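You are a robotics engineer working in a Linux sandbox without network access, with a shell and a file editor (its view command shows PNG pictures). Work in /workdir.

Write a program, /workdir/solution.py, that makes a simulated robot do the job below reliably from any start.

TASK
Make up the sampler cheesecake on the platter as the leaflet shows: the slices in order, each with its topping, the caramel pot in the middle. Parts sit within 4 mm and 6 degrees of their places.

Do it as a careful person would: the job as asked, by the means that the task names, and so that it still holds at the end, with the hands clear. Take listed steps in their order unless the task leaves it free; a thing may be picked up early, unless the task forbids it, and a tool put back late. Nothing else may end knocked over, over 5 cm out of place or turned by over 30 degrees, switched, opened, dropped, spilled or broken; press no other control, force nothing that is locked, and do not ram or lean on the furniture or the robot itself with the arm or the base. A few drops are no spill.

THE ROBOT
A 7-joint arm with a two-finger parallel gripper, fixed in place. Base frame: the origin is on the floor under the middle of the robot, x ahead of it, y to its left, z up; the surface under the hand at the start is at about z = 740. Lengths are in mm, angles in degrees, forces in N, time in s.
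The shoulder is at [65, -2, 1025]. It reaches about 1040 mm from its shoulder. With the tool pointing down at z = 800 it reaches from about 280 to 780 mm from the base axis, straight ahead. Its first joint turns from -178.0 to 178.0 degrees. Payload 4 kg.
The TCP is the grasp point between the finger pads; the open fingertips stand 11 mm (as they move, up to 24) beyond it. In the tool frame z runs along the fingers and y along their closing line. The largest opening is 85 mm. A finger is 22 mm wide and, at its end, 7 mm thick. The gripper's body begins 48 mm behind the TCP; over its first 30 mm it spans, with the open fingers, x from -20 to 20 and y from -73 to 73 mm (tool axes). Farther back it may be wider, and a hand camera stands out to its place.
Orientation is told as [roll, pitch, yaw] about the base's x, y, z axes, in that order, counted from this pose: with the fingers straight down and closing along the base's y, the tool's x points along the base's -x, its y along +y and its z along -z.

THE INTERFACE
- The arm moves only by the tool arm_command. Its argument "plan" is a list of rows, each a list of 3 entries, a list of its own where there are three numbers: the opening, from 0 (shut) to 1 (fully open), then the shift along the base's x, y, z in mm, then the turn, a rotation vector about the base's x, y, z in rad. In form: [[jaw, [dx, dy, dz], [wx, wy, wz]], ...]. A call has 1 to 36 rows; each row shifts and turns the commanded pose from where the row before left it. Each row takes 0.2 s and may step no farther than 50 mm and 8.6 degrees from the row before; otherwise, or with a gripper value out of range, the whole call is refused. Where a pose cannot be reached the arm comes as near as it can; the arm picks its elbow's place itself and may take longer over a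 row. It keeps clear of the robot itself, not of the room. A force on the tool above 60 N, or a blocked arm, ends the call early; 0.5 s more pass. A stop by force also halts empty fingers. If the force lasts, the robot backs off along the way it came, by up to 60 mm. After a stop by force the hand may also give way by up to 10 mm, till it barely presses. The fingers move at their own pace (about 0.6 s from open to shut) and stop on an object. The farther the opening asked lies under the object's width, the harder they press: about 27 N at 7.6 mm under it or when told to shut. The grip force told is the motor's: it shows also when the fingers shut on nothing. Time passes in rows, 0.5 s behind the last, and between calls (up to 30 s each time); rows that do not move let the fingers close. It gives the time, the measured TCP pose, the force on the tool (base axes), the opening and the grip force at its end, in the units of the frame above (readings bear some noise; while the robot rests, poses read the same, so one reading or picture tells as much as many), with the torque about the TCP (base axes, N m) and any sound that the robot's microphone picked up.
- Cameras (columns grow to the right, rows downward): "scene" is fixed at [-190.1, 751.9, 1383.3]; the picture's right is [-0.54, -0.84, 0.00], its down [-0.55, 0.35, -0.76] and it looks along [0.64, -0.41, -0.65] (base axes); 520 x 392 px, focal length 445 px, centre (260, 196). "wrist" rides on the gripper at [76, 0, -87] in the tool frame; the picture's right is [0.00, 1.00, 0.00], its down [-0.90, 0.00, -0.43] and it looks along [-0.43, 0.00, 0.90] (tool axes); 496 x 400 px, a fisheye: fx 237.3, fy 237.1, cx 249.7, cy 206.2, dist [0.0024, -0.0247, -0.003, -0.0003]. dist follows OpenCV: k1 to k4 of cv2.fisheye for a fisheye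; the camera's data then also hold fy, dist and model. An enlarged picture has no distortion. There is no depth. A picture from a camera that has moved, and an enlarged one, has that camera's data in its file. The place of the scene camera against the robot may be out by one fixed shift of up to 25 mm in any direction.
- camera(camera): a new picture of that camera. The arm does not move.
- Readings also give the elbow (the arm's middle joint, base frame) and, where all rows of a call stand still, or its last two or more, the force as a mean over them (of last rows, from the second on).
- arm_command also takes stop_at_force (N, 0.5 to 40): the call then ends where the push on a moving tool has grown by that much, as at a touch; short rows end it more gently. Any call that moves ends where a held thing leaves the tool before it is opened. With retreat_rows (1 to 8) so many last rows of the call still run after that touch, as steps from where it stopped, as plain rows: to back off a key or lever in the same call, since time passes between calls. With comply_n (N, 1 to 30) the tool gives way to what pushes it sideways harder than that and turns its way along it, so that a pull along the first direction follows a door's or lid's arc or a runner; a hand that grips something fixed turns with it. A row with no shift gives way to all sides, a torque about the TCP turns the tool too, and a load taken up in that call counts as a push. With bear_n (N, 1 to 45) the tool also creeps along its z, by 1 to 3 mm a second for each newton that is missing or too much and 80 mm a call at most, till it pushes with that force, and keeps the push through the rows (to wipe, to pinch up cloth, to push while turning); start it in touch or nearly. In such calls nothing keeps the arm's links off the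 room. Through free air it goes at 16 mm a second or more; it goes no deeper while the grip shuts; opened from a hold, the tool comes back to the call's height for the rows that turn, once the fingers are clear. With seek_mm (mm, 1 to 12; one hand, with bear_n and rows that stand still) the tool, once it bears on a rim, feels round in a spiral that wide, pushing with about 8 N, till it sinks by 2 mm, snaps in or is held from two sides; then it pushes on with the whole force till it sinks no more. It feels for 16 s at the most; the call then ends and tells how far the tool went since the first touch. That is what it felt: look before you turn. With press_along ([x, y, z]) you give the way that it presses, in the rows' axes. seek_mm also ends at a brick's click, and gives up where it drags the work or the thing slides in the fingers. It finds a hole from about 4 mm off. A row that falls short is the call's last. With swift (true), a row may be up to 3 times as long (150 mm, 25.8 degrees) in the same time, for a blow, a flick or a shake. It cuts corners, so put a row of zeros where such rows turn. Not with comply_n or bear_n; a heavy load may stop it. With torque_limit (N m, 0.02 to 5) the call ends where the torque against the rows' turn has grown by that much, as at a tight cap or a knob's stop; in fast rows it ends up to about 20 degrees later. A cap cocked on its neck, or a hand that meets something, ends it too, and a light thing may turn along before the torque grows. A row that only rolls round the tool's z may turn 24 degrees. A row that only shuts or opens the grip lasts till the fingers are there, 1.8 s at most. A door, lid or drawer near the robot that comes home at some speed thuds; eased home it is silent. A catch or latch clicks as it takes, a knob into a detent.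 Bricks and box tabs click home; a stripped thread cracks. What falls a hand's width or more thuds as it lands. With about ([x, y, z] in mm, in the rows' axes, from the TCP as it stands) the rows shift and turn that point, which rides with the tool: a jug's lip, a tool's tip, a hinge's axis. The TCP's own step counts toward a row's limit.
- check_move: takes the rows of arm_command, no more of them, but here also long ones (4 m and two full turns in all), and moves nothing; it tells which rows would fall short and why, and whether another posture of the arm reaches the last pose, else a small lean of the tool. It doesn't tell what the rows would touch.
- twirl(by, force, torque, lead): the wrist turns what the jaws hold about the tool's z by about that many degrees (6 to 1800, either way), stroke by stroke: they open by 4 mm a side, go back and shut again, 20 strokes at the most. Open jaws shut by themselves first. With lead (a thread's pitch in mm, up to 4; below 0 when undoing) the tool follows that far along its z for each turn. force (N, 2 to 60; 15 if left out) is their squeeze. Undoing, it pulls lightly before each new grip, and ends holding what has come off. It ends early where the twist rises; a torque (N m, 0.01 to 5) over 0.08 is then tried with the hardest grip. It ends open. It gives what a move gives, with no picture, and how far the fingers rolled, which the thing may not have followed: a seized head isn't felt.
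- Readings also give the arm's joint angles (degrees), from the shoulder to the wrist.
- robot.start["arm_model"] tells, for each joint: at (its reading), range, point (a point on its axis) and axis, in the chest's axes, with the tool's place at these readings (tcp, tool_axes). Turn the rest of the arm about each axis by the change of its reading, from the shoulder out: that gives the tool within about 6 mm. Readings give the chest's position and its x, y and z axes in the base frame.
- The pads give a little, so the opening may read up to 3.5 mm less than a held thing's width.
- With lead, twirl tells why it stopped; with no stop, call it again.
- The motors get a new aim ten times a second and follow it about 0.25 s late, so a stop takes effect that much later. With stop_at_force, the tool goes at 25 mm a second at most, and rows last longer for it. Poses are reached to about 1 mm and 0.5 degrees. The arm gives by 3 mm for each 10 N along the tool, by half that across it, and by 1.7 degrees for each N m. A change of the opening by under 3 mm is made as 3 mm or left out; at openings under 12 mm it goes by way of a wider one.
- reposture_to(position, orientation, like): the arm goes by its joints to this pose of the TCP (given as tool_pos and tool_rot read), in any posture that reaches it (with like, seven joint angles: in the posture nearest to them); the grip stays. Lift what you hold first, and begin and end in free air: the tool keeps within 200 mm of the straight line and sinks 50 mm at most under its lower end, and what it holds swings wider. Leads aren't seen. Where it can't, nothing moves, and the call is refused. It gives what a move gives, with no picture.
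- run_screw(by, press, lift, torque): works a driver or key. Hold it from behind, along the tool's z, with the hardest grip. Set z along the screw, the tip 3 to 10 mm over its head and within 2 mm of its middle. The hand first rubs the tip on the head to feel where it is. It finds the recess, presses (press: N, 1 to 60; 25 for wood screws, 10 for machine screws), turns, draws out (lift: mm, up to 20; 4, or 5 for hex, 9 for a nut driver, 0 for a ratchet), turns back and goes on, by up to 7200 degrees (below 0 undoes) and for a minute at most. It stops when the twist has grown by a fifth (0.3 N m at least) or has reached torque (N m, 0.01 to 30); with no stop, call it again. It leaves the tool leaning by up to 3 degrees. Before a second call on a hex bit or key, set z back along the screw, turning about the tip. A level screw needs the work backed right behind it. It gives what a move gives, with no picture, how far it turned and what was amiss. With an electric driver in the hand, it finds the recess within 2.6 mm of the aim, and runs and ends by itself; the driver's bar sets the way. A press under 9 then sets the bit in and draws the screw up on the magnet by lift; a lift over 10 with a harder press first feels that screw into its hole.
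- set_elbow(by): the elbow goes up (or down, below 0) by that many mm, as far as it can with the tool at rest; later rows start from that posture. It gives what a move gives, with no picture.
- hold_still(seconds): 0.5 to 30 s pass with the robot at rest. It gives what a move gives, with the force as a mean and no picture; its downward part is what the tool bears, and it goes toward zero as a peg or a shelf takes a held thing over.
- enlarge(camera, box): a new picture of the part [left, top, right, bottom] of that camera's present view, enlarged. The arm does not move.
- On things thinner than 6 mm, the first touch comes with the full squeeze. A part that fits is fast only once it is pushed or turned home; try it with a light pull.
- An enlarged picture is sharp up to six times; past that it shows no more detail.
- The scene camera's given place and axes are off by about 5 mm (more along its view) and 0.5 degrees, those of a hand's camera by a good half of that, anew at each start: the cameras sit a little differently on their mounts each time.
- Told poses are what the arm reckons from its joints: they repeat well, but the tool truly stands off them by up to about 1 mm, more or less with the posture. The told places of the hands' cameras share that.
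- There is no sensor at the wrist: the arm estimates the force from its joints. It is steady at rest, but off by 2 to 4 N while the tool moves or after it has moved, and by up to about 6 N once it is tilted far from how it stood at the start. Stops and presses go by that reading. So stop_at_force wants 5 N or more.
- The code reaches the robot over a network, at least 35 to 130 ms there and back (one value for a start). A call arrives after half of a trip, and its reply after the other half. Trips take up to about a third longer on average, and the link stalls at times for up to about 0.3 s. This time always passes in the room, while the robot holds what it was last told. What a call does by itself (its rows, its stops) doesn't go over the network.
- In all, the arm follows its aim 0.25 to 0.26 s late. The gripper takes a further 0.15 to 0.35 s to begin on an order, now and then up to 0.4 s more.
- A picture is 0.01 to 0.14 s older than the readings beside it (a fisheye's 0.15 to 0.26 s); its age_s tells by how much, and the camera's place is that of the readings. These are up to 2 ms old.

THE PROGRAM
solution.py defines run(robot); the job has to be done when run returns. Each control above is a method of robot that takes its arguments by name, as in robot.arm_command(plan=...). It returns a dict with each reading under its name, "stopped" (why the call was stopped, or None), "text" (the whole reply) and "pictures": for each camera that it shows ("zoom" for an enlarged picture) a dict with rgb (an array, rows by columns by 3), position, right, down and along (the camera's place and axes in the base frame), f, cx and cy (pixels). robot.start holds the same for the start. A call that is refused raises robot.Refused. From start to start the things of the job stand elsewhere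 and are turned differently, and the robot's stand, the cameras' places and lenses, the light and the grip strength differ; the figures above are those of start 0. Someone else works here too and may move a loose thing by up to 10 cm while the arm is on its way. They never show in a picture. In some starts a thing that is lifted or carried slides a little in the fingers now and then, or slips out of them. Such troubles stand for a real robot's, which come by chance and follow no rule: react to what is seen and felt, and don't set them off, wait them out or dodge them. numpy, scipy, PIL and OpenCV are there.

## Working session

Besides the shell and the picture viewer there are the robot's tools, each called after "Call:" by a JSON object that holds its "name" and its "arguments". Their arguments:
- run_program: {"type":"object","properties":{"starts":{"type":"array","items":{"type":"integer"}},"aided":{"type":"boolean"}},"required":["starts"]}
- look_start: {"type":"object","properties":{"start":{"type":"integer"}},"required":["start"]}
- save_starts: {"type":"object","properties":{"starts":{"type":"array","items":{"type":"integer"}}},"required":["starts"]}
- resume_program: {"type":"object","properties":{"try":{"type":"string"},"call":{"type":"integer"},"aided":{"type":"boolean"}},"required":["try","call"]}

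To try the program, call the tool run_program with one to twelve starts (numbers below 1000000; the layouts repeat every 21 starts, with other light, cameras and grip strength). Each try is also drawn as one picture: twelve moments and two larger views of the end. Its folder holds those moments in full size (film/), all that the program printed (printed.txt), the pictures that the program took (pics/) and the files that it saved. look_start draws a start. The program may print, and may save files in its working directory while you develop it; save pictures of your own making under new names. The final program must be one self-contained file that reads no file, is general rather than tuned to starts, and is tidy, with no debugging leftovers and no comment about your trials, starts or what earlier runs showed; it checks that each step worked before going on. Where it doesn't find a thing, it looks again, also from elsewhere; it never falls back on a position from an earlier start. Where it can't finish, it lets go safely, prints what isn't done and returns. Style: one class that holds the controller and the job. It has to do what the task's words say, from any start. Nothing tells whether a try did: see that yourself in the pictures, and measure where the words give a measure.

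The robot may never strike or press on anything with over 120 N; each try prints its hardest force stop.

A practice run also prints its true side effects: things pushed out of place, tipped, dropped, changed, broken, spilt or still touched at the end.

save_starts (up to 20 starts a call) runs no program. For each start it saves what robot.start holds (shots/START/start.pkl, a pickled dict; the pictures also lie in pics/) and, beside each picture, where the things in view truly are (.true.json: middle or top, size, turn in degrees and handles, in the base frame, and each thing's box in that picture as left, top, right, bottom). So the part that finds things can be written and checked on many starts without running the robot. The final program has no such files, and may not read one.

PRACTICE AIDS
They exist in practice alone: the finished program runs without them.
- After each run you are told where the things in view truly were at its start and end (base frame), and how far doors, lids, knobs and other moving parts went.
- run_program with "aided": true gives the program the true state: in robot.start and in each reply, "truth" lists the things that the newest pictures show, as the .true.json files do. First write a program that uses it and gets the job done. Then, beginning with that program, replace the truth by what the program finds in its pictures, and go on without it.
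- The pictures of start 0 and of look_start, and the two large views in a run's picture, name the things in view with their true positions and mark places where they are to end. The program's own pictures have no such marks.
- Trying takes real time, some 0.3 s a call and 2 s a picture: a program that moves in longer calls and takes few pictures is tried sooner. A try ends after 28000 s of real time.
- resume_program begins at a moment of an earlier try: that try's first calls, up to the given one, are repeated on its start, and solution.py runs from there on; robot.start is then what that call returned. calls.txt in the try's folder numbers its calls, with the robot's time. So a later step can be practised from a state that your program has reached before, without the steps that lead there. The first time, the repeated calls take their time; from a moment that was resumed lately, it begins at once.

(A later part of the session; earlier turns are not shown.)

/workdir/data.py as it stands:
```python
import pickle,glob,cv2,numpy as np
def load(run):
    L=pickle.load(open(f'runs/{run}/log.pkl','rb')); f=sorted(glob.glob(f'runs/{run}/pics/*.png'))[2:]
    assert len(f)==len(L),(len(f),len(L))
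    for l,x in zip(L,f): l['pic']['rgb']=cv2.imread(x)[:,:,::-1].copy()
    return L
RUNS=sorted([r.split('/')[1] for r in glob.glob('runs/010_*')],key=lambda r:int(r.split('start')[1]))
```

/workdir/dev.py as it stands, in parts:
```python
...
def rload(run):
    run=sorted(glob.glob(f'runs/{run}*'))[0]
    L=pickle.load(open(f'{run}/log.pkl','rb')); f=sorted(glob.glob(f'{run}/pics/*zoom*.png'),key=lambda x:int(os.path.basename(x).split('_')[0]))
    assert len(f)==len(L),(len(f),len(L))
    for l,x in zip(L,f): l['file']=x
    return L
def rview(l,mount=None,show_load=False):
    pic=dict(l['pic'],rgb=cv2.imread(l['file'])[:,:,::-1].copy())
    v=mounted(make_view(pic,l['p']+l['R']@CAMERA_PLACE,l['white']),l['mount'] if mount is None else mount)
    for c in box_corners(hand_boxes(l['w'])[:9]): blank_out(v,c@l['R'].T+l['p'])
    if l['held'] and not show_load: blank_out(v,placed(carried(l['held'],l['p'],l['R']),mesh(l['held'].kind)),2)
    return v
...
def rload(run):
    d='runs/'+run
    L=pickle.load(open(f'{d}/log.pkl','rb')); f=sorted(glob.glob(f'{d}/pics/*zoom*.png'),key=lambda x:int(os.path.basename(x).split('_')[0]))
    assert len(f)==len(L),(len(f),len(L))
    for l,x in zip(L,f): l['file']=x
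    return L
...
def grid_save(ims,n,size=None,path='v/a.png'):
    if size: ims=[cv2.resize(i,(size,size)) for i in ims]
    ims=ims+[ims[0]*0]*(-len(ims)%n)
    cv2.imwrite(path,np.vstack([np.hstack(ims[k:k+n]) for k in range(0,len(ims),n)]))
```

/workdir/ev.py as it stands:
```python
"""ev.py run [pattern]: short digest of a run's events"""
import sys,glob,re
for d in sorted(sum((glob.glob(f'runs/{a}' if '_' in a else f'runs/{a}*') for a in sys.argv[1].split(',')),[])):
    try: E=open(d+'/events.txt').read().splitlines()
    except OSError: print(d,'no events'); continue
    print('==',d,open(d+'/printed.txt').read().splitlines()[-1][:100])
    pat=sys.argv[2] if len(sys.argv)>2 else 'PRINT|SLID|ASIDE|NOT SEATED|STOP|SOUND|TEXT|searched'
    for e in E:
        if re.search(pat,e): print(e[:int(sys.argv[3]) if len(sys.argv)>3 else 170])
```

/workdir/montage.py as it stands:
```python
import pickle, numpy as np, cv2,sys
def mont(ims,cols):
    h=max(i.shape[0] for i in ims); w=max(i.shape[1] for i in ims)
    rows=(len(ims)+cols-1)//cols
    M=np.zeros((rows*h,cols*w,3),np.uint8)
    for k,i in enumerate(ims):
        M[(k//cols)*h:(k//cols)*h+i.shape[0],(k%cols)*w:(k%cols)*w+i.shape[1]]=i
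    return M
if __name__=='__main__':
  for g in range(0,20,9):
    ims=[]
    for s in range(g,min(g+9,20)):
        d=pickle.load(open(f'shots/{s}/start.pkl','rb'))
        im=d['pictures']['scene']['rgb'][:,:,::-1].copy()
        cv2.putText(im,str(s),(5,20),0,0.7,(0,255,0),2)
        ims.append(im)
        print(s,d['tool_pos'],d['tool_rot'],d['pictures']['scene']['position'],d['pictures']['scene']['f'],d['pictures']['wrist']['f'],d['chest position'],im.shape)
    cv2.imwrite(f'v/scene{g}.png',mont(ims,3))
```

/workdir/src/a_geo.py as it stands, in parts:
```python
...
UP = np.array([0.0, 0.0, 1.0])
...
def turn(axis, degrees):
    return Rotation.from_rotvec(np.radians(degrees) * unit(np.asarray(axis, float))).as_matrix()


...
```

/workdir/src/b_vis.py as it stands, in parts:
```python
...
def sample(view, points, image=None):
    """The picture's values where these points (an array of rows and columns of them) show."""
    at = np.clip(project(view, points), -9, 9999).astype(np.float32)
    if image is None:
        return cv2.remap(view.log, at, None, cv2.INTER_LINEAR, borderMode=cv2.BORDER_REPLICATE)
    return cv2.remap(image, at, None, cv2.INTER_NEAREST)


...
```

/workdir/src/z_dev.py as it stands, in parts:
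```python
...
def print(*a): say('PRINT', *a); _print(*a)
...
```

Call:
{"name": "run_program", "arguments": {"starts": [26,14,15,17,18,19,20,28], "aided": true}}

```text
start 26: the program ran to its end; ended at 1098 s after 603 calls; force stops 0; side effects: none; picture: runs/025_start26/film.png
truly, at the start (base frame, mm): ribbed platter middle [619.0, 404.0, 748.0], turned 34.0 degrees; strawberry cheesecake slice middle [395.0, 448.0, 771.0], turned 135.0 degrees; lemon cheesecake slice middle [251.0, 461.0, 771.0], turned -10.0 degrees; chocolate cheesecake slice middle [467.0, 611.0, 771.0], turned 18.0 degrees; blackberry cheesecake slice middle [490.0, 507.0, 771.0], turned 146.0 degrees; strawberry cheesecake slice middle [391.0, 576.0, 771.0], turned 135.0 degrees; lemon cheesecake slice middle [351.0, 671.0, 761.0], turned 30.0 degrees; chocolate cheesecake slice middle [358.0, 344.0, 771.0], turned -138.0 degrees; blackberry cheesecake slice middle [329.0, 514.0, 771.0], turned 135.0 degrees; strawberry middle [793.0, 49.0, 753.0], turned 74.0 degrees; meringue middle [767.0, 208.0, 763.0], turned 31.0 degrees; truffle middle [575.0, 165.0, 761.0], turned 147.0 degrees; blackberry middle [735.0, 14.0, 751.0], turned -175.0 degrees; strawberry middle [853.0, 226.0, 763.0], turned -11.0 degrees; meringue middle [633.0, 69.0, 763.0], turned 31.0 degrees; truffle middle [769.0, 153.0, 761.0], turned -108.0 degrees
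truly, at the end (base frame, mm): ribbed platter middle [619.0, 404.0, 748.0], turned 34.0 degrees; strawberry cheesecake slice middle [650.0, 358.0, 773.0], turned -56.0 degrees; lemon cheesecake slice middle [565.0, 415.0, 773.0], turned 169.0 degrees; chocolate cheesecake slice middle [664.0, 435.0, 773.0], turned 34.0 degrees; blackberry cheesecake slice middle [629.0, 458.0, 773.0], turned 79.0 degrees; strawberry cheesecake slice middle [587.0, 450.0, 773.0], turned 124.0 degrees; lemon cheesecake slice middle [672.0, 393.0, 773.0], turned -11.0 degrees; chocolate cheesecake slice middle [573.0, 373.0, 773.0], turned -146.0 degrees; blackberry cheesecake slice middle [609.0, 350.0, 773.0], turned -101.0 degrees; strawberry middle [652.0, 354.0, 801.0], turned 105.0 degrees; meringue middle [677.0, 393.0, 801.0], turned 69.0 degrees; truffle middle [570.0, 371.0, 799.0], turned 163.0 degrees; blackberry middle [609.0, 347.0, 799.0], turned -123.0 degrees; strawberry middle [586.0, 454.0, 801.0], turned -13.0 degrees; meringue middle [560.0, 417.0, 801.0], turned 72.0 degrees; truffle middle [667.0, 438.0, 799.0], turned -74.0 degrees
Looking again, as the fingers get no hold on the caramel pot.
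Looking again, as the meringue isn't where it was.
The cheesecake is made up.
seated 17 pictures 225 real 992s cpu 139s

start 14: the program ran to its end; ended at 1033 s after 557 calls; force stops 0; side effects: none; picture: runs/025_start14/film.png
truly, at the start (base frame, mm): ribbed platter middle [484.0, 395.0, 748.0], turned -47.0 degrees; strawberry cheesecake slice middle [157.0, 597.0, 765.0], turned 13.0 degrees; lemon cheesecake slice middle [197.0, 523.0, 771.0], turned 135.0 degrees; chocolate cheesecake slice middle [371.0, 760.0, 771.0], turned 106.0 degrees; blackberry cheesecake slice middle [399.0, 557.0, 771.0], turned 123.0 degrees; strawberry cheesecake slice middle [285.0, 678.0, 771.0], turned -44.0 degrees; lemon cheesecake slice middle [313.0, 513.0, 771.0], turned -55.0 degrees; chocolate cheesecake slice middle [246.0, 439.0, 771.0], turned 103.0 degrees; blackberry cheesecake slice middle [258.0, 585.0, 771.0], turned 135.0 degrees; strawberry middle [598.0, 307.0, 763.0], turned -110.0 degrees; meringue middle [734.0, 232.0, 763.0], turned 25.0 degrees; truffle middle [455.0, 223.0, 751.0], turned -6.0 degrees; blackberry middle [610.0, 51.0, 750.0], turned 159.0 degrees; strawberry middle [731.0, 341.0, 763.0], turned -153.0 degrees; meringue middle [554.0, 143.0, 763.0], turned 84.0 degrees; truffle middle [694.0, 110.0, 751.0], turned 38.0 degrees
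truly, at the end (base frame, mm): ribbed platter middle [484.0, 395.0, 748.0], turned -47.0 degrees; strawberry cheesecake slice middle [522.0, 355.0, 773.0], turned -47.0 degrees; lemon cheesecake slice middle [429.0, 396.0, 773.0], turned 178.0 degrees; chocolate cheesecake slice middle [524.0, 433.0, 773.0], turned 44.0 degrees; blackberry cheesecake slice middle [482.0, 340.0, 773.0], turned -92.0 degrees; strawberry cheesecake slice middle [446.0, 435.0, 773.0], turned 133.0 degrees; lemon cheesecake slice middle [540.0, 392.0, 773.0], turned -1.0 degrees; chocolate cheesecake slice middle [445.0, 357.0, 773.0], turned -137.0 degrees; blackberry cheesecake slice middle [485.0, 450.0, 773.0], turned 88.0 degrees; strawberry middle [525.0, 352.0, 801.0], turned -91.0 degrees; meringue middle [544.0, 392.0, 801.0], turned 23.0 degrees; truffle middle [528.0, 436.0, 799.0], turned 2.0 degrees; blackberry middle [485.0, 455.0, 799.0], turned -112.0 degrees; strawberry middle [442.0, 438.0, 801.0], turned -76.0 degrees; meringue middle [424.0, 396.0, 801.0], turned 108.0 degrees; truffle middle [441.0, 354.0, 799.0], turned 77.0 degrees
Looking again, as the arm stopped: stopped in row 4: the force on the tool changed by as much as was asked; the commanded pose now lies on the row's line, as far along as the tool got.
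The cheesecake is made up.
seated 17 pictures 205 real 968s cpu 143s

start 15: the program ran to its end; ended at 1030 s after 564 calls; force stops 0; side effects: none; picture: runs/025_start15/film.png
truly, at the start (base frame, mm): ribbed platter middle [484.0, 486.0, 748.0], turned -46.0 degrees; strawberry cheesecake slice middle [306.0, 526.0, 771.0], turned 134.0 degrees; lemon cheesecake slice middle [151.0, 531.0, 771.0], turned -1.0 degrees; chocolate cheesecake slice middle [385.0, 751.0, 771.0], turned -94.0 degrees; blackberry cheesecake slice middle [368.0, 587.0, 771.0], turned 59.0 degrees; strawberry cheesecake slice middle [253.0, 713.0, 771.0], turned 90.0 degrees; lemon cheesecake slice middle [156.0, 663.0, 765.0], turned -40.0 degrees; chocolate cheesecake slice middle [199.0, 444.0, 767.0], turned 15.0 degrees; blackberry cheesecake slice middle [225.0, 619.0, 771.0], turned 134.0 degrees; strawberry middle [643.0, 351.0, 763.0], turned 163.0 degrees; meringue middle [694.0, 260.0, 763.0], turned 137.0 degrees; truffle middle [439.0, 274.0, 751.0], turned 8.0 degrees; blackberry middle [524.0, 209.0, 761.0], turned 7.0 degrees; strawberry middle [696.0, 198.0, 753.0], turned -55.0 degrees; meringue middle [579.0, 90.0, 753.0], turned 26.0 degrees; truffle middle [738.0, 229.0, 750.0], turned -116.0 degrees
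truly, at the end (base frame, mm): ribbed platter middle [484.0, 486.0, 748.0], turned -46.0 degrees; strawberry cheesecake slice middle [446.0, 526.0, 773.0], turned 134.0 degrees; lemon cheesecake slice middle [429.0, 488.0, 773.0], turned 178.0 degrees; chocolate cheesecake slice middle [524.0, 524.0, 773.0], turned 43.0 degrees; blackberry cheesecake slice middle [485.0, 541.0, 773.0], turned 88.0 degrees; strawberry cheesecake slice middle [522.0, 446.0, 773.0], turned -46.0 degrees; lemon cheesecake slice middle [539.0, 484.0, 773.0], turned -1.0 degrees; chocolate cheesecake slice middle [444.0, 448.0, 773.0], turned -137.0 degrees; blackberry cheesecake slice middle [482.0, 431.0, 773.0], turned -92.0 degrees; strawberry middle [443.0, 529.0, 801.0], turned -180.0 degrees; meringue middle [544.0, 485.0, 801.0], turned 170.0 degrees; truffle middle [527.0, 528.0, 799.0], turned 102.0 degrees; blackberry middle [483.0, 427.0, 799.0], turned 17.0 degrees; strawberry middle [525.0, 442.0, 801.0], turned 29.0 degrees; meringue middle [424.0, 488.0, 801.0], turned 23.0 degrees; truffle middle [441.0, 445.0, 799.0], turned -43.0 degrees
The cheesecake is made up.
seated 17 pictures 203 real 974s cpu 144s

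start 17: the program ran to its end; ended at 996 s after 539 calls; force stops 0; side effects: none; picture: runs/025_start17/film.png
truly, at the start (base frame, mm): ribbed platter middle [518.0, 309.0, 748.0], turned 125.0 degrees; strawberry cheesecake slice middle [481.0, 542.0, 771.0], turned 39.0 degrees; lemon cheesecake slice middle [236.0, 417.0, 771.0], turned 136.0 degrees; chocolate cheesecake slice middle [417.0, 606.0, 771.0], turned 136.0 degrees; blackberry cheesecake slice middle [424.0, 478.0, 771.0], turned 136.0 degrees; strawberry cheesecake slice middle [368.0, 551.0, 771.0], turned 131.0 degrees; lemon cheesecake slice middle [346.0, 663.0, 761.0], turned -7.0 degrees; chocolate cheesecake slice middle [305.0, 328.0, 771.0], turned -174.0 degrees; blackberry cheesecake slice middle [316.0, 457.0, 771.0], turned 130.0 degrees; strawberry middle [748.0, 119.0, 763.0], turned 6.0 degrees; meringue middle [798.0, 93.0, 753.0], turned 54.0 degrees; truffle middle [519.0, 28.0, 750.0], turned 4.0 degrees; blackberry middle [502.0, 129.0, 751.0], turned 23.0 degrees; strawberry middle [731.0, 28.0, 753.0], turned -149.0 degrees; meringue middle [703.0, -21.0, 753.0], turned 175.0 degrees; truffle middle [701.0, 258.0, 761.0], turned -154.0 degrees
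truly, at the end (base frame, mm): ribbed platter middle [518.0, 309.0, 748.0], turned 125.0 degrees; strawberry cheesecake slice middle [486.0, 354.0, 773.0], turned 125.0 degrees; lemon cheesecake slice middle [465.0, 318.0, 773.0], turned 170.0 degrees; chocolate cheesecake slice middle [563.0, 341.0, 773.0], turned 35.0 degrees; blackberry cheesecake slice middle [509.0, 255.0, 773.0], turned -100.0 degrees; strawberry cheesecake slice middle [550.0, 265.0, 773.0], turned -55.0 degrees; lemon cheesecake slice middle [573.0, 300.0, 773.0], turned -10.0 degrees; chocolate cheesecake slice middle [473.0, 277.0, 773.0], turned -144.0 degrees; blackberry cheesecake slice middle [528.0, 364.0, 773.0], turned 80.0 degrees; strawberry middle [483.0, 359.0, 801.0], turned 21.0 degrees; meringue middle [577.0, 300.0, 801.0], turned 89.0 degrees; truffle middle [470.0, 275.0, 799.0], turned 134.0 degrees; blackberry middle [509.0, 251.0, 799.0], turned 80.0 degrees; strawberry middle [552.0, 260.0, 801.0], turned -84.0 degrees; meringue middle [460.0, 319.0, 801.0], turned -132.0 degrees; truffle middle [568.0, 344.0, 799.0], turned -143.0 degrees
The cheesecake is made up.
seated 17 pictures 191 real 920s cpu 125s

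start 18: the program ran to its end; ended at 1042 s after 572 calls; force stops 0; side effects: none; picture: runs/025_start18/film.png
truly, at the start (base frame, mm): ribbed platter middle [500.0, 303.0, 748.0], turned -51.0 degrees; strawberry cheesecake slice middle [318.0, 393.0, 771.0], turned 141.0 degrees; lemon cheesecake slice middle [232.0, 417.0, 771.0], turned 135.0 degrees; chocolate cheesecake slice middle [400.0, 609.0, 771.0], turned -147.0 degrees; blackberry cheesecake slice middle [438.0, 494.0, 771.0], turned 62.0 degrees; strawberry cheesecake slice middle [355.0, 541.0, 771.0], turned 135.0 degrees; lemon cheesecake slice middle [309.0, 641.0, 761.0], turned -25.0 degrees; chocolate cheesecake slice middle [260.0, 315.0, 767.0], turned -150.0 degrees; blackberry cheesecake slice middle [294.0, 479.0, 771.0], turned 135.0 degrees; strawberry middle [666.0, 117.0, 763.0], turned 113.0 degrees; meringue middle [730.0, 173.0, 763.0], turned 39.0 degrees; truffle middle [497.0, 170.0, 751.0], turned 33.0 degrees; blackberry middle [696.0, -41.0, 751.0], turned -80.0 degrees; strawberry middle [744.0, 130.0, 763.0], turned 161.0 degrees; meringue middle [556.0, 45.0, 753.0], turned 35.0 degrees; truffle middle [814.0, 199.0, 761.0], turned -154.0 degrees
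truly, at the end (base frame, mm): ribbed platter middle [500.0, 303.0, 748.0], turned -51.0 degrees; strawberry cheesecake slice middle [464.0, 345.0, 773.0], turned 130.0 degrees; lemon cheesecake slice middle [446.0, 308.0, 773.0], turned 174.0 degrees; chocolate cheesecake slice middle [542.0, 337.0, 773.0], turned 39.0 degrees; blackberry cheesecake slice middle [505.0, 357.0, 773.0], turned 85.0 degrees; strawberry cheesecake slice middle [535.0, 260.0, 773.0], turned -51.0 degrees; lemon cheesecake slice middle [554.0, 297.0, 773.0], turned -5.0 degrees; chocolate cheesecake slice middle [457.0, 268.0, 773.0], turned -140.0 degrees; blackberry cheesecake slice middle [495.0, 248.0, 773.0], turned -96.0 degrees; strawberry middle [461.0, 349.0, 801.0], turned 131.0 degrees; meringue middle [559.0, 296.0, 801.0], turned 44.0 degrees; truffle middle [454.0, 264.0, 799.0], turned 130.0 degrees; blackberry middle [506.0, 363.0, 799.0], turned -40.0 degrees; strawberry middle [538.0, 256.0, 801.0], turned 172.0 degrees; meringue middle [441.0, 309.0, 801.0], turned 32.0 degrees; truffle middle [546.0, 340.0, 799.0], turned -124.0 degrees
Looking again, as the blackberry slice isn't where it was.
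The cheesecake is made up.
seated 17 pictures 208 real 962s cpu 141s

start 19: the program ran to its end; ended at 977 s after 530 calls; force stops 0; side effects: none; picture: runs/025_start19/film.png
truly, at the start (base frame, mm): ribbed platter middle [542.0, 308.0, 748.0], turned -44.0 degrees; strawberry cheesecake slice middle [451.0, 463.0, 771.0], turned -104.0 degrees; lemon cheesecake slice middle [208.0, 406.0, 771.0], turned -22.0 degrees; chocolate cheesecake slice middle [468.0, 600.0, 771.0], turned 169.0 degrees; blackberry cheesecake slice middle [309.0, 611.0, 761.0], turned -140.0 degrees; strawberry cheesecake slice middle [355.0, 541.0, 771.0], turned 135.0 degrees; lemon cheesecake slice middle [236.0, 533.0, 765.0], turned 15.0 degrees; chocolate cheesecake slice middle [323.0, 281.0, 767.0], turned 88.0 degrees; blackberry cheesecake slice middle [304.0, 451.0, 771.0], turned -42.0 degrees; meringue middle [745.0, 105.0, 763.0], turned 114.0 degrees; truffle middle [620.0, -19.0, 751.0], turned -88.0 degrees; blackberry middle [552.0, 48.0, 750.0], turned -42.0 degrees; strawberry middle [693.0, 246.0, 763.0], turned -163.0 degrees; meringue middle [571.0, 111.0, 763.0], turned 97.0 degrees; truffle middle [610.0, 131.0, 761.0], turned 71.0 degrees; blackberry middle [817.0, 113.0, 751.0], turned -37.0 degrees
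truly, at the end (base frame, mm): ribbed platter middle [542.0, 308.0, 748.0], turned -44.0 degrees; strawberry cheesecake slice middle [502.0, 347.0, 773.0], turned 137.0 degrees; lemon cheesecake slice middle [486.0, 307.0, 773.0], turned -179.0 degrees; chocolate cheesecake slice middle [579.0, 348.0, 773.0], turned 46.0 degrees; blackberry cheesecake slice middle [543.0, 253.0, 773.0], turned -89.0 degrees; strawberry cheesecake slice middle [582.0, 270.0, 773.0], turned -43.0 degrees; lemon cheesecake slice middle [597.0, 309.0, 773.0], turned 1.0 degrees; chocolate cheesecake slice middle [504.0, 269.0, 773.0], turned -133.0 degrees; blackberry cheesecake slice middle [541.0, 363.0, 773.0], turned 91.0 degrees; strawberry middle [497.0, 350.0, 801.0], turned 120.0 degrees; meringue middle [602.0, 309.0, 801.0], turned 120.0 degrees; truffle middle [501.0, 264.0, 799.0], turned -94.0 degrees; blackberry middle [543.0, 248.0, 799.0], turned 106.0 degrees; strawberry middle [585.0, 266.0, 801.0], turned -157.0 degrees; meringue middle [481.0, 307.0, 801.0], turned 118.0 degrees; truffle middle [583.0, 351.0, 799.0], turned 99.0 degrees
The cheesecake is made up.
seated 17 pictures 188 real 916s cpu 125s

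start 20: the program ran to its end; ended at 1007 s after 533 calls; force stops 0; side effects: none; picture: runs/025_start20/film.png
truly, at the start (base frame, mm): ribbed platter middle [499.0, 286.0, 748.0], turned -45.0 degrees; strawberry cheesecake slice middle [325.0, 377.0, 771.0], turned 135.0 degrees; lemon cheesecake slice middle [177.0, 362.0, 771.0], turned -128.0 degrees; chocolate cheesecake slice middle [375.0, 614.0, 771.0], turned 153.0 degrees; blackberry cheesecake slice middle [417.0, 404.0, 771.0], turned 122.0 degrees; strawberry cheesecake slice middle [328.0, 516.0, 771.0], turned -147.0 degrees; lemon cheesecake slice middle [472.0, 476.0, 771.0], turned -16.0 degrees; chocolate cheesecake slice middle [253.0, 321.0, 771.0], turned -175.0 degrees; blackberry cheesecake slice middle [258.0, 444.0, 771.0], turned 135.0 degrees; strawberry middle [753.0, 239.0, 763.0], turned -34.0 degrees; meringue middle [562.0, 115.0, 763.0], turned 76.0 degrees; truffle middle [546.0, 69.0, 761.0], turned -137.0 degrees; blackberry middle [596.0, -81.0, 750.0], turned -46.0 degrees; strawberry middle [757.0, 141.0, 763.0], turned -100.0 degrees; meringue middle [658.0, -33.0, 763.0], turned 169.0 degrees; truffle middle [693.0, 131.0, 761.0], turned 104.0 degrees
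truly, at the end (base frame, mm): ribbed platter middle [499.0, 286.0, 748.0], turned -45.0 degrees; strawberry cheesecake slice middle [537.0, 247.0, 773.0], turned -45.0 degrees; lemon cheesecake slice middle [444.0, 287.0, 773.0], turned 180.0 degrees; chocolate cheesecake slice middle [538.0, 325.0, 773.0], turned 45.0 degrees; blackberry cheesecake slice middle [498.0, 341.0, 773.0], turned 90.0 degrees; strawberry cheesecake slice middle [459.0, 325.0, 773.0], turned 135.0 degrees; lemon cheesecake slice middle [554.0, 287.0, 773.0], turned 0.0 degrees; chocolate cheesecake slice middle [460.0, 247.0, 773.0], turned -135.0 degrees; blackberry cheesecake slice middle [499.0, 231.0, 773.0], turned -90.0 degrees; strawberry middle [454.0, 328.0, 801.0], turned -18.0 degrees; meringue middle [559.0, 286.0, 801.0], turned 80.0 degrees; truffle middle [457.0, 244.0, 799.0], turned -107.0 degrees; blackberry middle [500.0, 226.0, 799.0], turned 57.0 degrees; strawberry middle [540.0, 243.0, 801.0], turned -94.0 degrees; meringue middle [439.0, 286.0, 801.0], turned -154.0 degrees; truffle middle [542.0, 328.0, 799.0], turned 111.0 degrees
The cheesecake is made up.
seated 17 pictures 192 real 921s cpu 137s

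start 28: the program ran to its end; ended at 1068 s after 597 calls; force stops 0; side effects: none; picture: runs/025_start28/film.png
truly, at the start (base frame, mm): ribbed platter middle [476.0, 335.0, 748.0], turned -139.0 degrees; strawberry cheesecake slice middle [460.0, 552.0, 771.0], turned 166.0 degrees; lemon cheesecake slice middle [198.0, 446.0, 771.0], turned 138.0 degrees; chocolate cheesecake slice middle [440.0, 646.0, 769.0], turned 127.0 degrees; blackberry cheesecake slice middle [340.0, 444.0, 771.0], turned -9.0 degrees; strawberry cheesecake slice middle [386.0, 703.0, 767.0], turned -69.0 degrees; lemon cheesecake slice middle [259.0, 640.0, 761.0], turned -33.0 degrees; chocolate cheesecake slice middle [244.0, 353.0, 771.0], turned 4.0 degrees; blackberry cheesecake slice middle [322.0, 576.0, 771.0], turned 170.0 degrees; strawberry middle [760.0, 313.0, 763.0], turned -73.0 degrees; meringue middle [602.0, 188.0, 763.0], turned 83.0 degrees; truffle middle [457.0, 193.0, 750.0], turned 52.0 degrees; blackberry middle [630.0, 40.0, 761.0], turned 169.0 degrees; strawberry middle [766.0, 237.0, 763.0], turned 93.0 degrees; meringue middle [619.0, -16.0, 753.0], turned -132.0 degrees; truffle middle [662.0, 112.0, 761.0], turned -68.0 degrees
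truly, at the end (base frame, mm): ribbed platter middle [476.0, 335.0, 748.0], turned -139.0 degrees; strawberry cheesecake slice middle [440.0, 375.0, 773.0], turned 131.0 degrees; lemon cheesecake slice middle [421.0, 338.0, 773.0], turned 176.0 degrees; chocolate cheesecake slice middle [518.0, 370.0, 773.0], turned 42.0 degrees; blackberry cheesecake slice middle [473.0, 280.0, 773.0], turned -93.0 degrees; strawberry cheesecake slice middle [512.0, 293.0, 773.0], turned -48.0 degrees; lemon cheesecake slice middle [530.0, 332.0, 773.0], turned -4.0 degrees; chocolate cheesecake slice middle [435.0, 298.0, 773.0], turned -139.0 degrees; blackberry cheesecake slice middle [479.0, 390.0, 773.0], turned 87.0 degrees; strawberry middle [515.0, 290.0, 801.0], turned -65.0 degrees; meringue middle [534.0, 332.0, 801.0], turned 108.0 degrees; truffle middle [432.0, 295.0, 799.0], turned 4.0 degrees; blackberry middle [479.0, 395.0, 799.0], turned -144.0 degrees; strawberry middle [435.0, 379.0, 801.0], turned 118.0 degrees; meringue middle [416.0, 337.0, 801.0], turned -37.0 degrees; truffle middle [523.0, 375.0, 799.0], turned -33.0 degrees
Looking again, as the caramel pot isn't where it was.
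The cheesecake is made up.
seated 17 pictures 215 real 982s cpu 142s
```

```bash
cd /workdir; python3 ev.py 025 'PRINT|SLID|RAISED|NOT SEATED|ASIDE|STOP' 140 | grep -v 'held thing' | cut -c1-140 | head -90
```

```text
== runs/025_start14 seated 17 pictures 205 real 968s cpu 143s
[244 p95 t460] STOP stopped in row 4: the force on the tool changed by as much as was asked; the commanded pose now lies on the row's line, 
[244 p95 t460] PRINT Looking again, as the arm stopped: stopped in row 4: the force on the tool changed by as much as was asked; the command
[424 p153 t788]    goal ASIDE [ 91.7 604.8 742.5] tilt 0 polar [595.7 121.3] lean 60
[508 p181 t947] PRINT The cheesecake is made up.
== runs/025_start15 seated 17 pictures 203 real 974s cpu 144s
[226 p93 t424]    goal ASIDE [ 86.3 668.1 740.3] tilt 0 polar [663.1 189.9] lean 24
[228 p94 t427]    in hand SLID a=0.78 53.2 2.9 d=[ 0.3 -0.3 -0.6] tilt 1/0 dyaw 1.0
[228 p94 t427]    goal ASIDE [ 86.3 668.1 740.3] tilt 0 polar [663.5 189.8] lean 25
[355 p130 t651]    goal ASIDE [ 75.7 668.1 750.4] tilt 87 polar [668.7  92.3] lean 3
[374 p136 t693]    goal ASIDE [ 84.8 668.1 742.6] tilt 8 polar [668.2  90.8] lean 58
[515 p179 t946] PRINT The cheesecake is made up.
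== runs/025_start17 seated 17 pictures 191 real 920s cpu 125s
[214 p84 t414]    in hand SLID a=0.70 49.8 2.6 d=[ 0.3 -0.2 -1.2] tilt 0/0 dyaw 0.4
[351 p124 t652]    goal ASIDE [309.8 430.6 752.7] tilt 16 polar [498.   88.9] lean 56
[490 p167 t908] PRINT The cheesecake is made up.
== runs/025_start18 seated 17 pictures 208 real 962s cpu 141s
[179 p74 t343]    in hand SLID a=0.72 49.6 3.1 d=[-0.8 -0.  -0.9] tilt 1/0 dyaw -0.3
[279 p103 t512] confirm RAISED the blackberry slice isn't where it was
[279 p103 t512] PRINT Looking again, as the blackberry slice isn't where it was.
[388 p141 t712]    goal ASIDE [308.9 427.  751.6] tilt 8 polar [494.4  91.8] lean 22
[523 p184 t956] PRINT The cheesecake is made up.
== runs/025_start19 seated 17 pictures 188 real 916s cpu 125s
[172 p74 t334]    in hand SLID a=0.73 49.5 2.2 d=[ 0.7  0.5 -0.8] tilt 0/0 dyaw -0.2
[481 p164 t891] PRINT The cheesecake is made up.
== runs/025_start20 seated 17 pictures 192 real 921s cpu 137s
[165 p74 t345]    in hand SLID a=0.65 49.5 2.1 d=[ 1.1  0.9 -1.1] tilt 0/0 dyaw -1.1
[218 p90 t437]    in hand SLID a=0.61 49.5 2.9 d=[ 0.3 -1.7 -0.8] tilt 0/0 dyaw 0.2
[396 p145 t764]    goal ASIDE [273.9 397.2 754.6] tilt 16 polar [451.7 266.9] lean 38
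[482 p168 t916] PRINT The cheesecake is made up.
== runs/025_start26 seated 17 pictures 225 real 992s cpu 139s
[163 p73 t316]    in hand SLID a=0.75 53.1 1.5 d=[ 0.5  0.6 -0.1] tilt 3/3 dyaw 0.5
[310 p113 t596] grip RAISED the fingers get no hold on the caramel pot
[310 p113 t596] PRINT Looking again, as the fingers get no hold on the caramel pot.
[428 p156 t805]    goal ASIDE [430.6 548.4 750.5] tilt 0 polar [660.3 168.8] lean 6
[481 p171 t896] confirm RAISED the meringue isn't where it was
[481 p171 t896] PRINT Looking again, as the meringue isn't where it was.
[554 p201 t1016] PRINT The cheesecake is made up.
== runs/025_start28 seated 17 pictures 215 real 982s cpu 142s
[167 p73 t324]    goal ASIDE [676.7 234.4 750.3] tilt 0 polar [654.4 128.3] lean 54
[223 p90 t422]    in hand SLID a=0.72 49.6 4.1 d=[-1.4 -0.3 -0.5] tilt 0/0 dyaw 0.5
[260 p101 t483]    in hand SLID a=0.67 49.6 3.0 d=[-1.5 -0.1  0.3] tilt 3/0 dyaw -0.4
[323 p120 t591] confirm RAISED the caramel pot isn't where it was
[323 p120 t591] PRINT Looking again, as the caramel pot isn't where it was.
[398 p148 t724]    goal ASIDE [362.4 561.9 752.7] tilt 16 polar [638.5 267.6] lean 26
[548 p191 t983] PRINT The cheesecake is made up.
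```

```bash
cd /workdir && grep -n -B7 -A3 'no hold' runs/025_start26/events.txt | cut -c1-220 | head -30; echo; grep -n -B8 -A8 'the arm stopped' runs/025_start14/events.txt | cut -c1-200 | head -40
```

```text
83-[280 p108 t514]    goal seat polar [650.8 316.2] lean 0
84-[284 p109 t523]    in hand  a=0.72 49.5 1.9 d=[0.1 1.  0.2] tilt 0/0 dyaw -0.2
85-[285 p110 t523]    confirm platter [0.  0.1] 0.0 a=0.78 d=[-0.2  0.6  0.5] tilt 0/0 dyaw 0.0
86-[290 p111 t531]    SEATED blackberry slice a=0.73 d=[-0.4  1.  -0.4] tilt 0/0 dyaw -0.1 [-0.5  0.2  0. ] -0.1
87-[290 p111 t531] hold caramel pot slant 18 pos [-18.9   0.   56.4] polar [784.8 183.4] lean 18
88-[292 p112 t540]    confirm caramel pot [ 0.4 -0.4] 0.0 a=0.79 no truth
89-[294 p113 t544]    confirm caramel pot [0.  0.3] 0.0 a=0.69 no truth
90:[310 p113 t596] grip RAISED the fingers get no hold on the caramel pot
91:[310 p113 t596] PRINT Looking again, as the fingers get no hold on the caramel pot.
92-[319 p117 t611] platter [618.6 404.4 740. ] d=[-0.4  0.4  0.5] tilt 0/0 dyaw 0.0
93-[319 p117 t611]    SEATED strawberry slice a=0.65 d=[-0.3  0.6 -0.4] tilt 0/0 dyaw 0.4 [0.4 0.1 0. ] 0.4
94-[319 p117 t611]    SEATED strawberry slice a=0.68 d=[ 0.1  0.7 -0.4] tilt 0/0 dyaw -0.7 [0.9 0.3 0. ] -0.7

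52-[228 p91 t431] hold chocolate slice slant 36 pos [-13.5  -0.   29.7] polar [816.7 128.4] lean 36
53-[232 p92 t441]    confirm chocolate slice [-0.1 -0.1] 0.3 a=0.55 d=[-0.3 -0.4 -0.3] tilt 0/0 dyaw 0.9
54-[234 p93 t444]    confirm chocolate slice [-0.1 -0.1] -0.3 a=0.63 d=[-0.4 -0.5 -0.3] tilt 0/0 dyaw 0.6
55-[237 p93 t448]    grip 50.0 ['48.7:50.2/1.7', '48.7:49.5/2.2']
56-[238 p93 t450]    goal seat polar [633.8  90.1] lean 36
57-[242 p94 t456]    in hand  a=0.68 49.5 2.7 d=[0.1 0.4 0.7] tilt 0/0 dyaw -0.4
58-[243 p95 t456]    confirm platter [0.6 0.1] 0.0 a=0.75 d=[ 0.1 -0.2  0.5] tilt 0/0 dyaw 0.5
59-[244 p95 t460] STOP stopped in row 4: the force on the tool changed by as much as was asked; the commanded pose now lies on the row's line, as far along as the tool got [-3.7, 0.6, -1.5] 49.5 2.1
60:[244 p95 t460] PRINT Looking again, as the arm stopped: stopped in row 4: the force on the tool changed by as much as was asked; the commanded pose now lies on the row's line, as far along as the t
61-[253 p99 t476] platter [483.7 394.8 740. ] d=[-0.3 -0.2  0.5] tilt 0/0 dyaw 0.5
62-[253 p99 t476]    SEATED strawberry slice a=0.67 d=[-0.4  0.1 -0.4] tilt 0/0 dyaw 0.5 [-0.1  0.1  0. ] -0.0
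63-[253 p99 t476]    SEATED strawberry slice a=0.71 d=[-0.1 -0.4 -0.4] tilt 0/0 dyaw 0.5 [-0.2  0.   0. ] 0.0
64-[253 p99 t476]    SEATED lemon slice a=0.68 d=[-0.5 -0.5 -0.4] tilt 0/0 dyaw -0.1 [-0.2 -0.9  0. ] 0.4
65-[253 p99 t476]    SEATED lemon slice a=0.70 d=[-0.3  0.1 -0.4] tilt 0/0 dyaw 0.1 [0.  0.1 0. ] -0.4
66-[277 p108 t508] survey 12 right -45.0 wall 478
67-[277 p108 t508]    goal seat polar [634.1  90.1] lean 36
68-[281 p109 t529]    in hand  a=0.70 49.5 2.3 d=[-0.  -0.7  0.8] tilt 0/0 dyaw 0.4
```

```bash
cd /workdir && python3 - <<'E'
import re
def tr(run,a,b):
    for l in open(f'runs/{run}/trace.txt'):
        t=eval(l)
        if a<=t[0]<=b: print(t)
tr('025_start26',291,313); print(); tr('025_start14',238,246)
E
grep -h -A3 'hold caramel pot' runs/02[345]*/events.txt | grep grip | cut -c1-200; grep -B3 -A1 "RAISED" runs/025_start{26,18,28}/events.txt | grep -v PRINT| cut -c1-170
```

```text
(291, 540.2, [837.5, 108.6, 858.3], [-0.2, 18.0, -168.7], [10.9, 64.5, 13.7, 35.7, -15.6, 63.0, 9.4], [0.5, 0.8, -0.8], 63.7, 0.1, 28)
(293, 543.9, [837.4, 109.1, 799.7], [-0.2, 18.0, -168.7], [11.1, 67.5, 12.8, 39.8, -15.8, 55.8, 10.3], [0.0, -0.4, -0.1], 63.7, 0.0, 5)
(295, 549.8, [837.5, 109.1, 800.2], [0.4, 18.0, -168.5], [11.4, 67.5, 13.2, 39.8, -15.5, 55.9, 10.0], [0.7, -0.7, 0.6], 54.5, 5.1, 2)
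(296, 551.2, [837.5, 109.0, 800.2], [-0.1, 18.0, -168.7], [11.1, 67.5, 12.8, 39.8, -15.8, 55.8, 10.3], [0.8, -1.3, -0.6], 59.1, 0.1, 2)
(297, 557.0, [837.4, 108.9, 800.5], [0.4, 18.0, -168.5], [11.4, 67.5, 13.2, 39.8, -15.5, 55.8, 10.0], [-0.3, -0.1, 2.9], 54.5, 6.2, 2)
(298, 558.3, [837.3, 109.2, 799.9], [0.2, 18.0, -168.6], [11.3, 67.5, 13.0, 39.9, -15.6, 55.7, 10.1], [1.1, -0.8, -0.9], 59.1, 0.0, 2)
(299, 564.1, [837.3, 109.1, 800.1], [0.1, 18.1, -168.6], [11.3, 67.5, 13.0, 39.9, -15.6, 55.7, 10.1], [1.2, -1.2, -0.9], 54.5, 3.7, 2)
(300, 565.2, [837.3, 109.2, 800.0], [0.1, 18.0, -168.6], [11.3, 67.5, 13.0, 39.9, -15.6, 55.7, 10.1], [1.1, -1.1, -1.2], 59.1, 0.0, 2)
(301, 566.4, [837.4, 109.1, 800.1], [0.2, 18.1, -168.6], [11.3, 67.5, 13.0, 39.9, -15.6, 55.7, 10.1], [1.0, -1.1, -1.0], 54.5, 3.6, 2)
(302, 567.8, [837.4, 109.2, 800.1], [0.1, 18.1, -168.6], [11.3, 67.5, 13.0, 39.9, -15.6, 55.7, 10.1], [1.2, -1.0, -1.2], 59.1, 0.1, 2)
(303, 573.5, [837.4, 109.2, 800.1], [0.1, 18.1, -168.6], [11.3, 67.5, 13.0, 39.9, -15.6, 55.7, 10.1], [0.6, -1.3, -0.8], 54.5, 3.9, 2)
(304, 574.9, [837.4, 109.2, 800.1], [0.1, 18.1, -168.6], [11.3, 67.5, 13.0, 39.9, -15.6, 55.7, 10.1], [0.6, -0.9, -1.0], 59.1, 0.0, 2)
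(305, 580.6, [837.4, 109.2, 800.1], [0.1, 18.1, -168.6], [11.3, 67.5, 13.0, 39.9, -15.6, 55.7, 10.1], [0.6, -1.0, -0.8], 54.5, 3.6, 2)
(306, 581.8, [837.4, 109.2, 800.2], [0.1, 18.1, -168.6], [11.3, 67.5, 13.0, 39.9, -15.6, 55.7, 10.1], [0.6, -1.1, -1.1], 59.1, 0.1, 2)
(307, 587.5, [837.4, 109.2, 800.2], [0.1, 18.1, -168.6], [11.3, 67.5, 13.0, 39.9, -15.6, 55.7, 10.1], [0.4, -1.0, -0.8], 54.5, 3.8, 2)
(308, 588.7, [837.4, 109.2, 800.2], [0.1, 18.1, -168.6], [11.3, 67.5, 13.0, 39.9, -15.6, 55.7, 10.1], [0.7, -1.2, -0.9], 59.1, 0.0, 2)
(309, 594.5, [837.4, 109.2, 800.2], [0.1, 18.1, -168.6], [11.3, 67.5, 13.0, 39.9, -15.6, 55.7, 10.1], [0.3, -0.9, -0.8], 54.5, 4.0, 2)
(310, 595.8, [837.4, 109.2, 800.2], [0.1, 18.1, -168.6], [11.3, 67.5, 13.0, 39.9, -15.6, 55.7, 10.1], [0.8, -0.7, -0.9], 59.1, 0.1, 2)
(311, 597.6, [837.8, 108.6, 869.7], [0.1, 18.1, -168.6], [10.9, 64.0, 13.3, 34.7, -14.7, 64.2, 8.9], [1.6, 0.4, -0.4], 59.1, 0.1, 6)
(312, 601.8, [535.7, 345.4, 1038.8], [-0.1, 25.2, -144.4], [42.6, 21.8, 9.8, 86.3, -5.8, 47.1, 4.3], [1.4, 1.2, 0.0], 59.1, 0.1, 18)

(238, 450.5, [365.0, 758.1, 841.6], [-0.1, 35.9, -163.2], [82.7, 74.7, 19.2, 23.8, 14.5, 65.8, -67.5], [-3.0, 0.1, -0.2], 49.5, 2.6, 7)
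(239, 454.3, [518.2, 437.1, 845.3], [0.3, 36.0, 134.0], [70.8, 63.8, 30.4, 52.7, 8.6, 74.7, -103.3], [-3.3, 0.3, -3.0], 49.5, 2.5, 16)
(241, 456.4, [518.5, 437.3, 845.1], [0.3, 36.0, 134.0], [68.3, 62.9, 23.4, 52.5, 14.9, 75.3, -106.5], [-3.4, -1.7, -2.0], 49.5, 2.7, 2)
(244, 459.9, [519.3, 437.9, 798.2], [-0.6, 36.0, 133.5], [68.6, 66.3, 23.5, 54.2, 14.4, 70.4, -109.3], [-3.7, 0.6, -1.5], 49.5, 2.1, 5)
(245, 461.7, [518.7, 437.6, 870.1], [-0.6, 36.0, 133.5], [68.5, 60.9, 24.0, 52.2, 14.9, 76.7, -105.7], [-1.5, -1.7, -2.5], 49.5, 3.1, 6)
(246, 466.7, [409.7, 325.7, 1039.2], [0.1, 25.2, -136.8], [35.8, 8.0, -8.0, 105.0, 2.0, 41.9, -1.4], [-2.1, -0.6, -1.8], 49.5, 2.8, 22)
[322 p117 t556]    grip 55.0 ['51.5:54.4/18.3']
[359 p134 t627]    grip 55.0 ['51.5:54.2/18.0']
[373 p135 t668]    grip 55.0 ['51.5:54.7/18.3']
[353 p126 t614]    grip 55.0 ['51.5:54.8/17.3']
[318 p110 t553]    grip 55.0 ['51.5:54.8/19.7']
[360 p128 t623]    grip 55.0 ['51.5:54.8/19.3']
[419 p153 t699]    grip 55.0 ['51.5:54.7/18.1']
[366 p133 t638]    grip 55.0 ['51.5:54.7/19.2']
[297 p113 t547]    grip 55.0 ['51.5:54.8/20.0']
[311 p114 t563]    grip 55.0 ['51.5:54.8/18.3']
[302 p113 t552]    grip 55.0 ['51.5:54.4/19.9']
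[313 p114 t562]    grip 55.0 ['51.5:54.0/17.1']
[353 p126 t640]    grip 55.0 ['51.5:54.3/5.5', '51.5:54.3/5.9', '51.5:54.3/5.9', '51.5:54.3/6.2', '51.5:54.3/4.1', '51.5:54.3/6.6']
[301 p114 t549]    grip 55.0 ['51.5:53.9/19.1']
[318 p120 t572]    grip 55.0 ['51.5:54.4/17.9']
[342 p128 t641]    grip 55.0 ['51.5:54.8/17.8']
[316 p120 t580]    grip 55.0 ['51.5:54.7/19.8']
[321 p114 t598]    grip 55.0 ['51.5:54.7/17.7']
[357 p131 t653]    grip 55.0 ['51.5:54.7/21.1']
[332 p114 t631]    grip 55.0 ['51.5:54.8/5.8', '51.5:54.8/6.3', '51.5:54.8/6.1', '51.5:54.8/5.8', '51.5:54.8/6.3']
[301 p115 t589]    grip 55.0 ['51.5:54.8/18.0']
[310 p113 t596] grip RAISED the fingers get no hold on the caramel pot
[352 p131 t671]    grip 55.0 ['51.5:54.5/3.7', '51.5:54.5/3.6', '51.5:54.5/3.9', '51.5:54.5/3.6', '51.5:54.5/3.8', '51.5:54.5/4.0', '51.5:54.8/4.9', '51.5:54.8/5.8', '51.5:54.8/20.3']
[367 p138 t662]    grip 55.0 ['51.5:54.8/20.7']
runs/025_start26/events.txt-[290 p111 t531] hold caramel pot slant 18 pos [-18.9   0.   56.4] polar [784.8 183.4] lean 18
runs/025_start26/events.txt-[292 p112 t540]    confirm caramel pot [ 0.4 -0.4] 0.0 a=0.79 no truth
runs/025_start26/events.txt-[294 p113 t544]    confirm caramel pot [0.  0.3] 0.0 a=0.69 no truth
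runs/025_start26/events.txt:[310 p113 t596] grip RAISED the fingers get no hold on the caramel pot
--
runs/025_start26/events.txt-[474 p169 t884]    confirm blackberry slice [-0.1 -0.2] 0.9 a=0.71 d=[ 0.   1.3 -0.4] tilt 0/0 dyaw 0.1
runs/025_start26/events.txt-[479 p170 t891]    SEATED blackberry a=0.69 d=[0.5 0.  0.3] tilt 0/0  [1.5 0.6 0. ] 
runs/025_start26/events.txt-[479 p170 t891] hold meringue slant 6 pos [-1.1  0.  30.7] polar [734.5 174.3] lean 6
runs/025_start26/events.txt:[481 p171 t896] confirm RAISED the meringue isn't where it was
--
runs/025_start18/events.txt-[272 p101 t496]    confirm platter [0.5 0.1] 0.0 a=0.86 d=[-0.1  0.9  0.5] tilt 0/0 dyaw 0.5
runs/025_start18/events.txt-[277 p102 t504]    SEATED chocolate slice a=0.73 d=[ 0.4  0.6 -0.4] tilt 0/0 dyaw -0.7 [0.3 0.1 0. ] -0.2
runs/025_start18/events.txt-[277 p102 t504] hold blackberry slice slant 0 pos [ 0.  -0.  34.1] polar [622.7  99.6] lean 0
runs/025_start18/events.txt:[279 p103 t512] confirm RAISED the blackberry slice isn't where it was
--
runs/025_start28/events.txt-[316 p118 t577]    confirm platter [ 0.1 -0. ] 0.0 a=0.81 d=[-1.3 -0.6  0.5] tilt 0/0 dyaw 0.5
runs/025_start28/events.txt-[321 p119 t584]    SEATED blackberry slice a=0.69 d=[-1.2 -0.5 -0.4] tilt 0/0 dyaw 0.1 [-0.1  0.5  0. ] 0.6
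runs/025_start28/events.txt-[321 p119 t584] hold caramel pot slant 12 pos [-9.4  0.  57.6] polar [708.7 137. ] lean 3
runs/025_start28/events.txt:[323 p120 t591] confirm RAISED the caramel pot isn't where it was
```

Call:
{"name": "look_start", "arguments": {"start": 5}}

```text
time: 0.0
tool_pos: [533.4, -27.3, 1002.0]
tool_rot: [0.0, 0.0, 0.0]
contact_force: [0.0, 0.0, 0.0]
ft_torque: [0.0, 0.0, 0.0]
width: 85.3
grip_force: 0.1
joint angles: [25.5, 28.8, 46.1, 84.4, -21.0, 75.7, -157.7]
elbow: [250.1, 82.0, 1391.0]
chest position: [0.2, 0.0, 1024.9]
chest axes: [[1.0, 0.0, 0.0], [0.0, 1.0, 0.0], [0.0, 0.0, 1.0]]
pictures: runs/026_start5/pics/000_scene.png, runs/026_start5/pics/000_wrist.png
```

View /workdir/runs/026_start5/pics/000_scene.png

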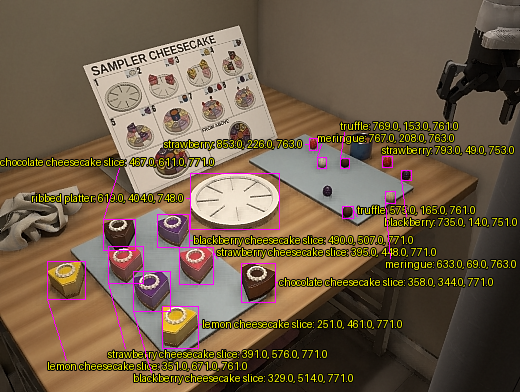

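View /workdir/runs/025_start26/film.png

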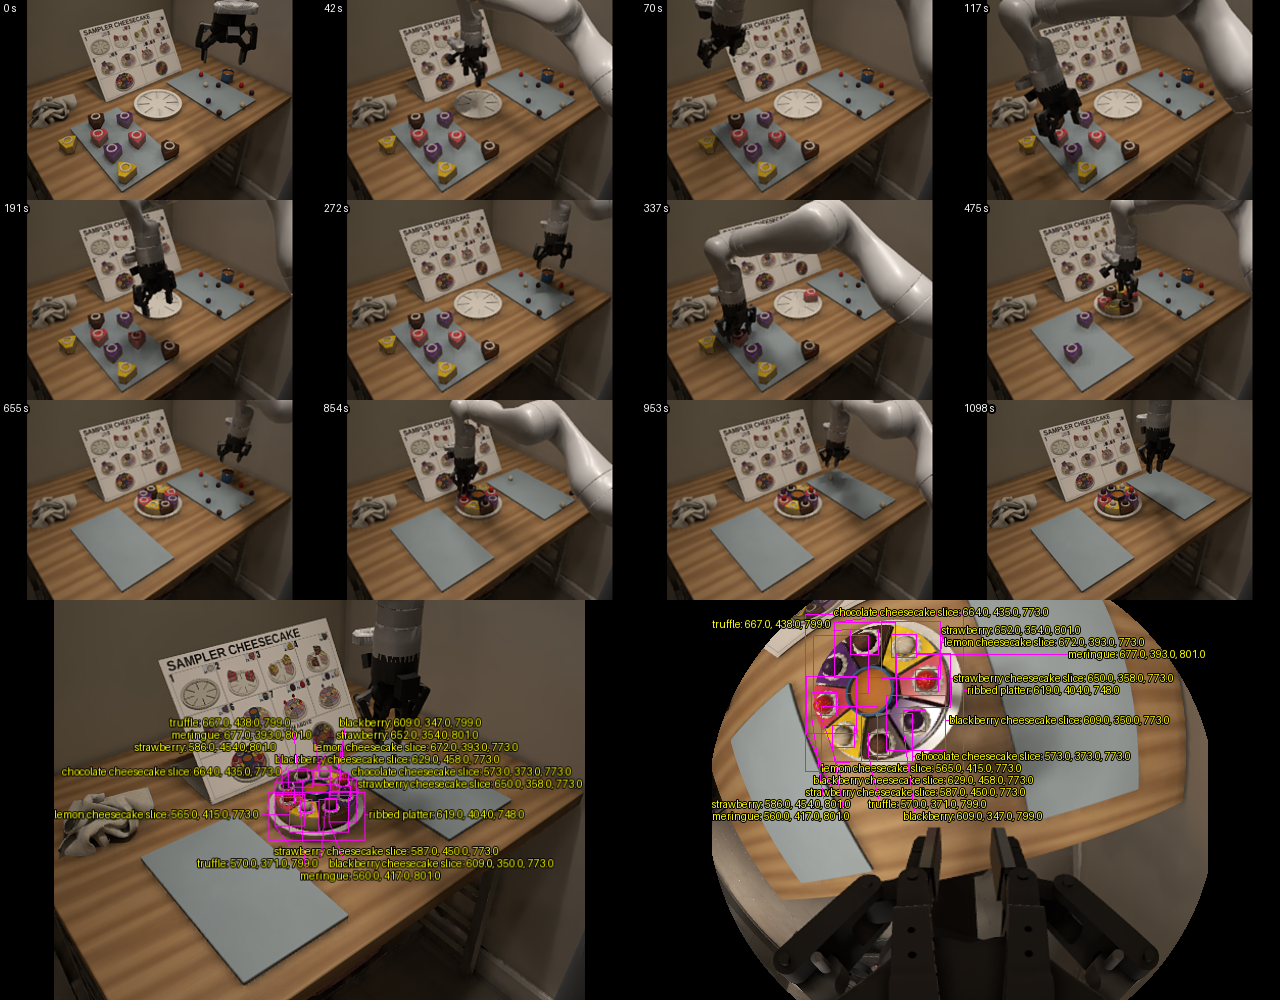

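```bash
cd /workdir && cat > t49.py <<'E'
from dev import *
ims=[]
for run in ('025_start26','025_start20','025_start28'):
    L=rload(run); P=[t for l in L[:12] for t in l['truth'] if 'platter' in t['name']][0]
    m=L[15]['mount']; acc=[]
    u=np.linspace(-105,105,420); X,Y=np.meshgrid(u,-u); R=turn(UP,P['yaw'])
    g=np.stack([X,Y,0*X],-1)@R.T+[*P['centre'][:2],753]
    for l in L[1:11]:
        v=rview(l,m); s=sample(v,g); s=s-np.median(s.mean(2)); s[sample(v,g,v.clear)==0]=np.nan; acc.append(s)
    im=np.exp(np.nanmedian(acc,0)); im=np.nan_to_num(im); ims.append((255*np.clip(im/1.15,0,1)**1.5).astype('u1')[:,:,::-1].copy())
    cv2.putText(ims[-1],f"{run} yaw {P['yaw']}",(5,15),0,.5,(0,255,0))
grid_save(ims,3)
E
python3 t49.py 2>&1 | tail -3; ls runs/025_start26/film | head -20
```

```text
00_0s.png
01_42s.png
02_70s.png
03_117s.png
04_191s.png
05_272s.png
06_337s.png
07_475s.png
08_655s.png
09_854s.png
10_953s.png
11_1098s.png
```

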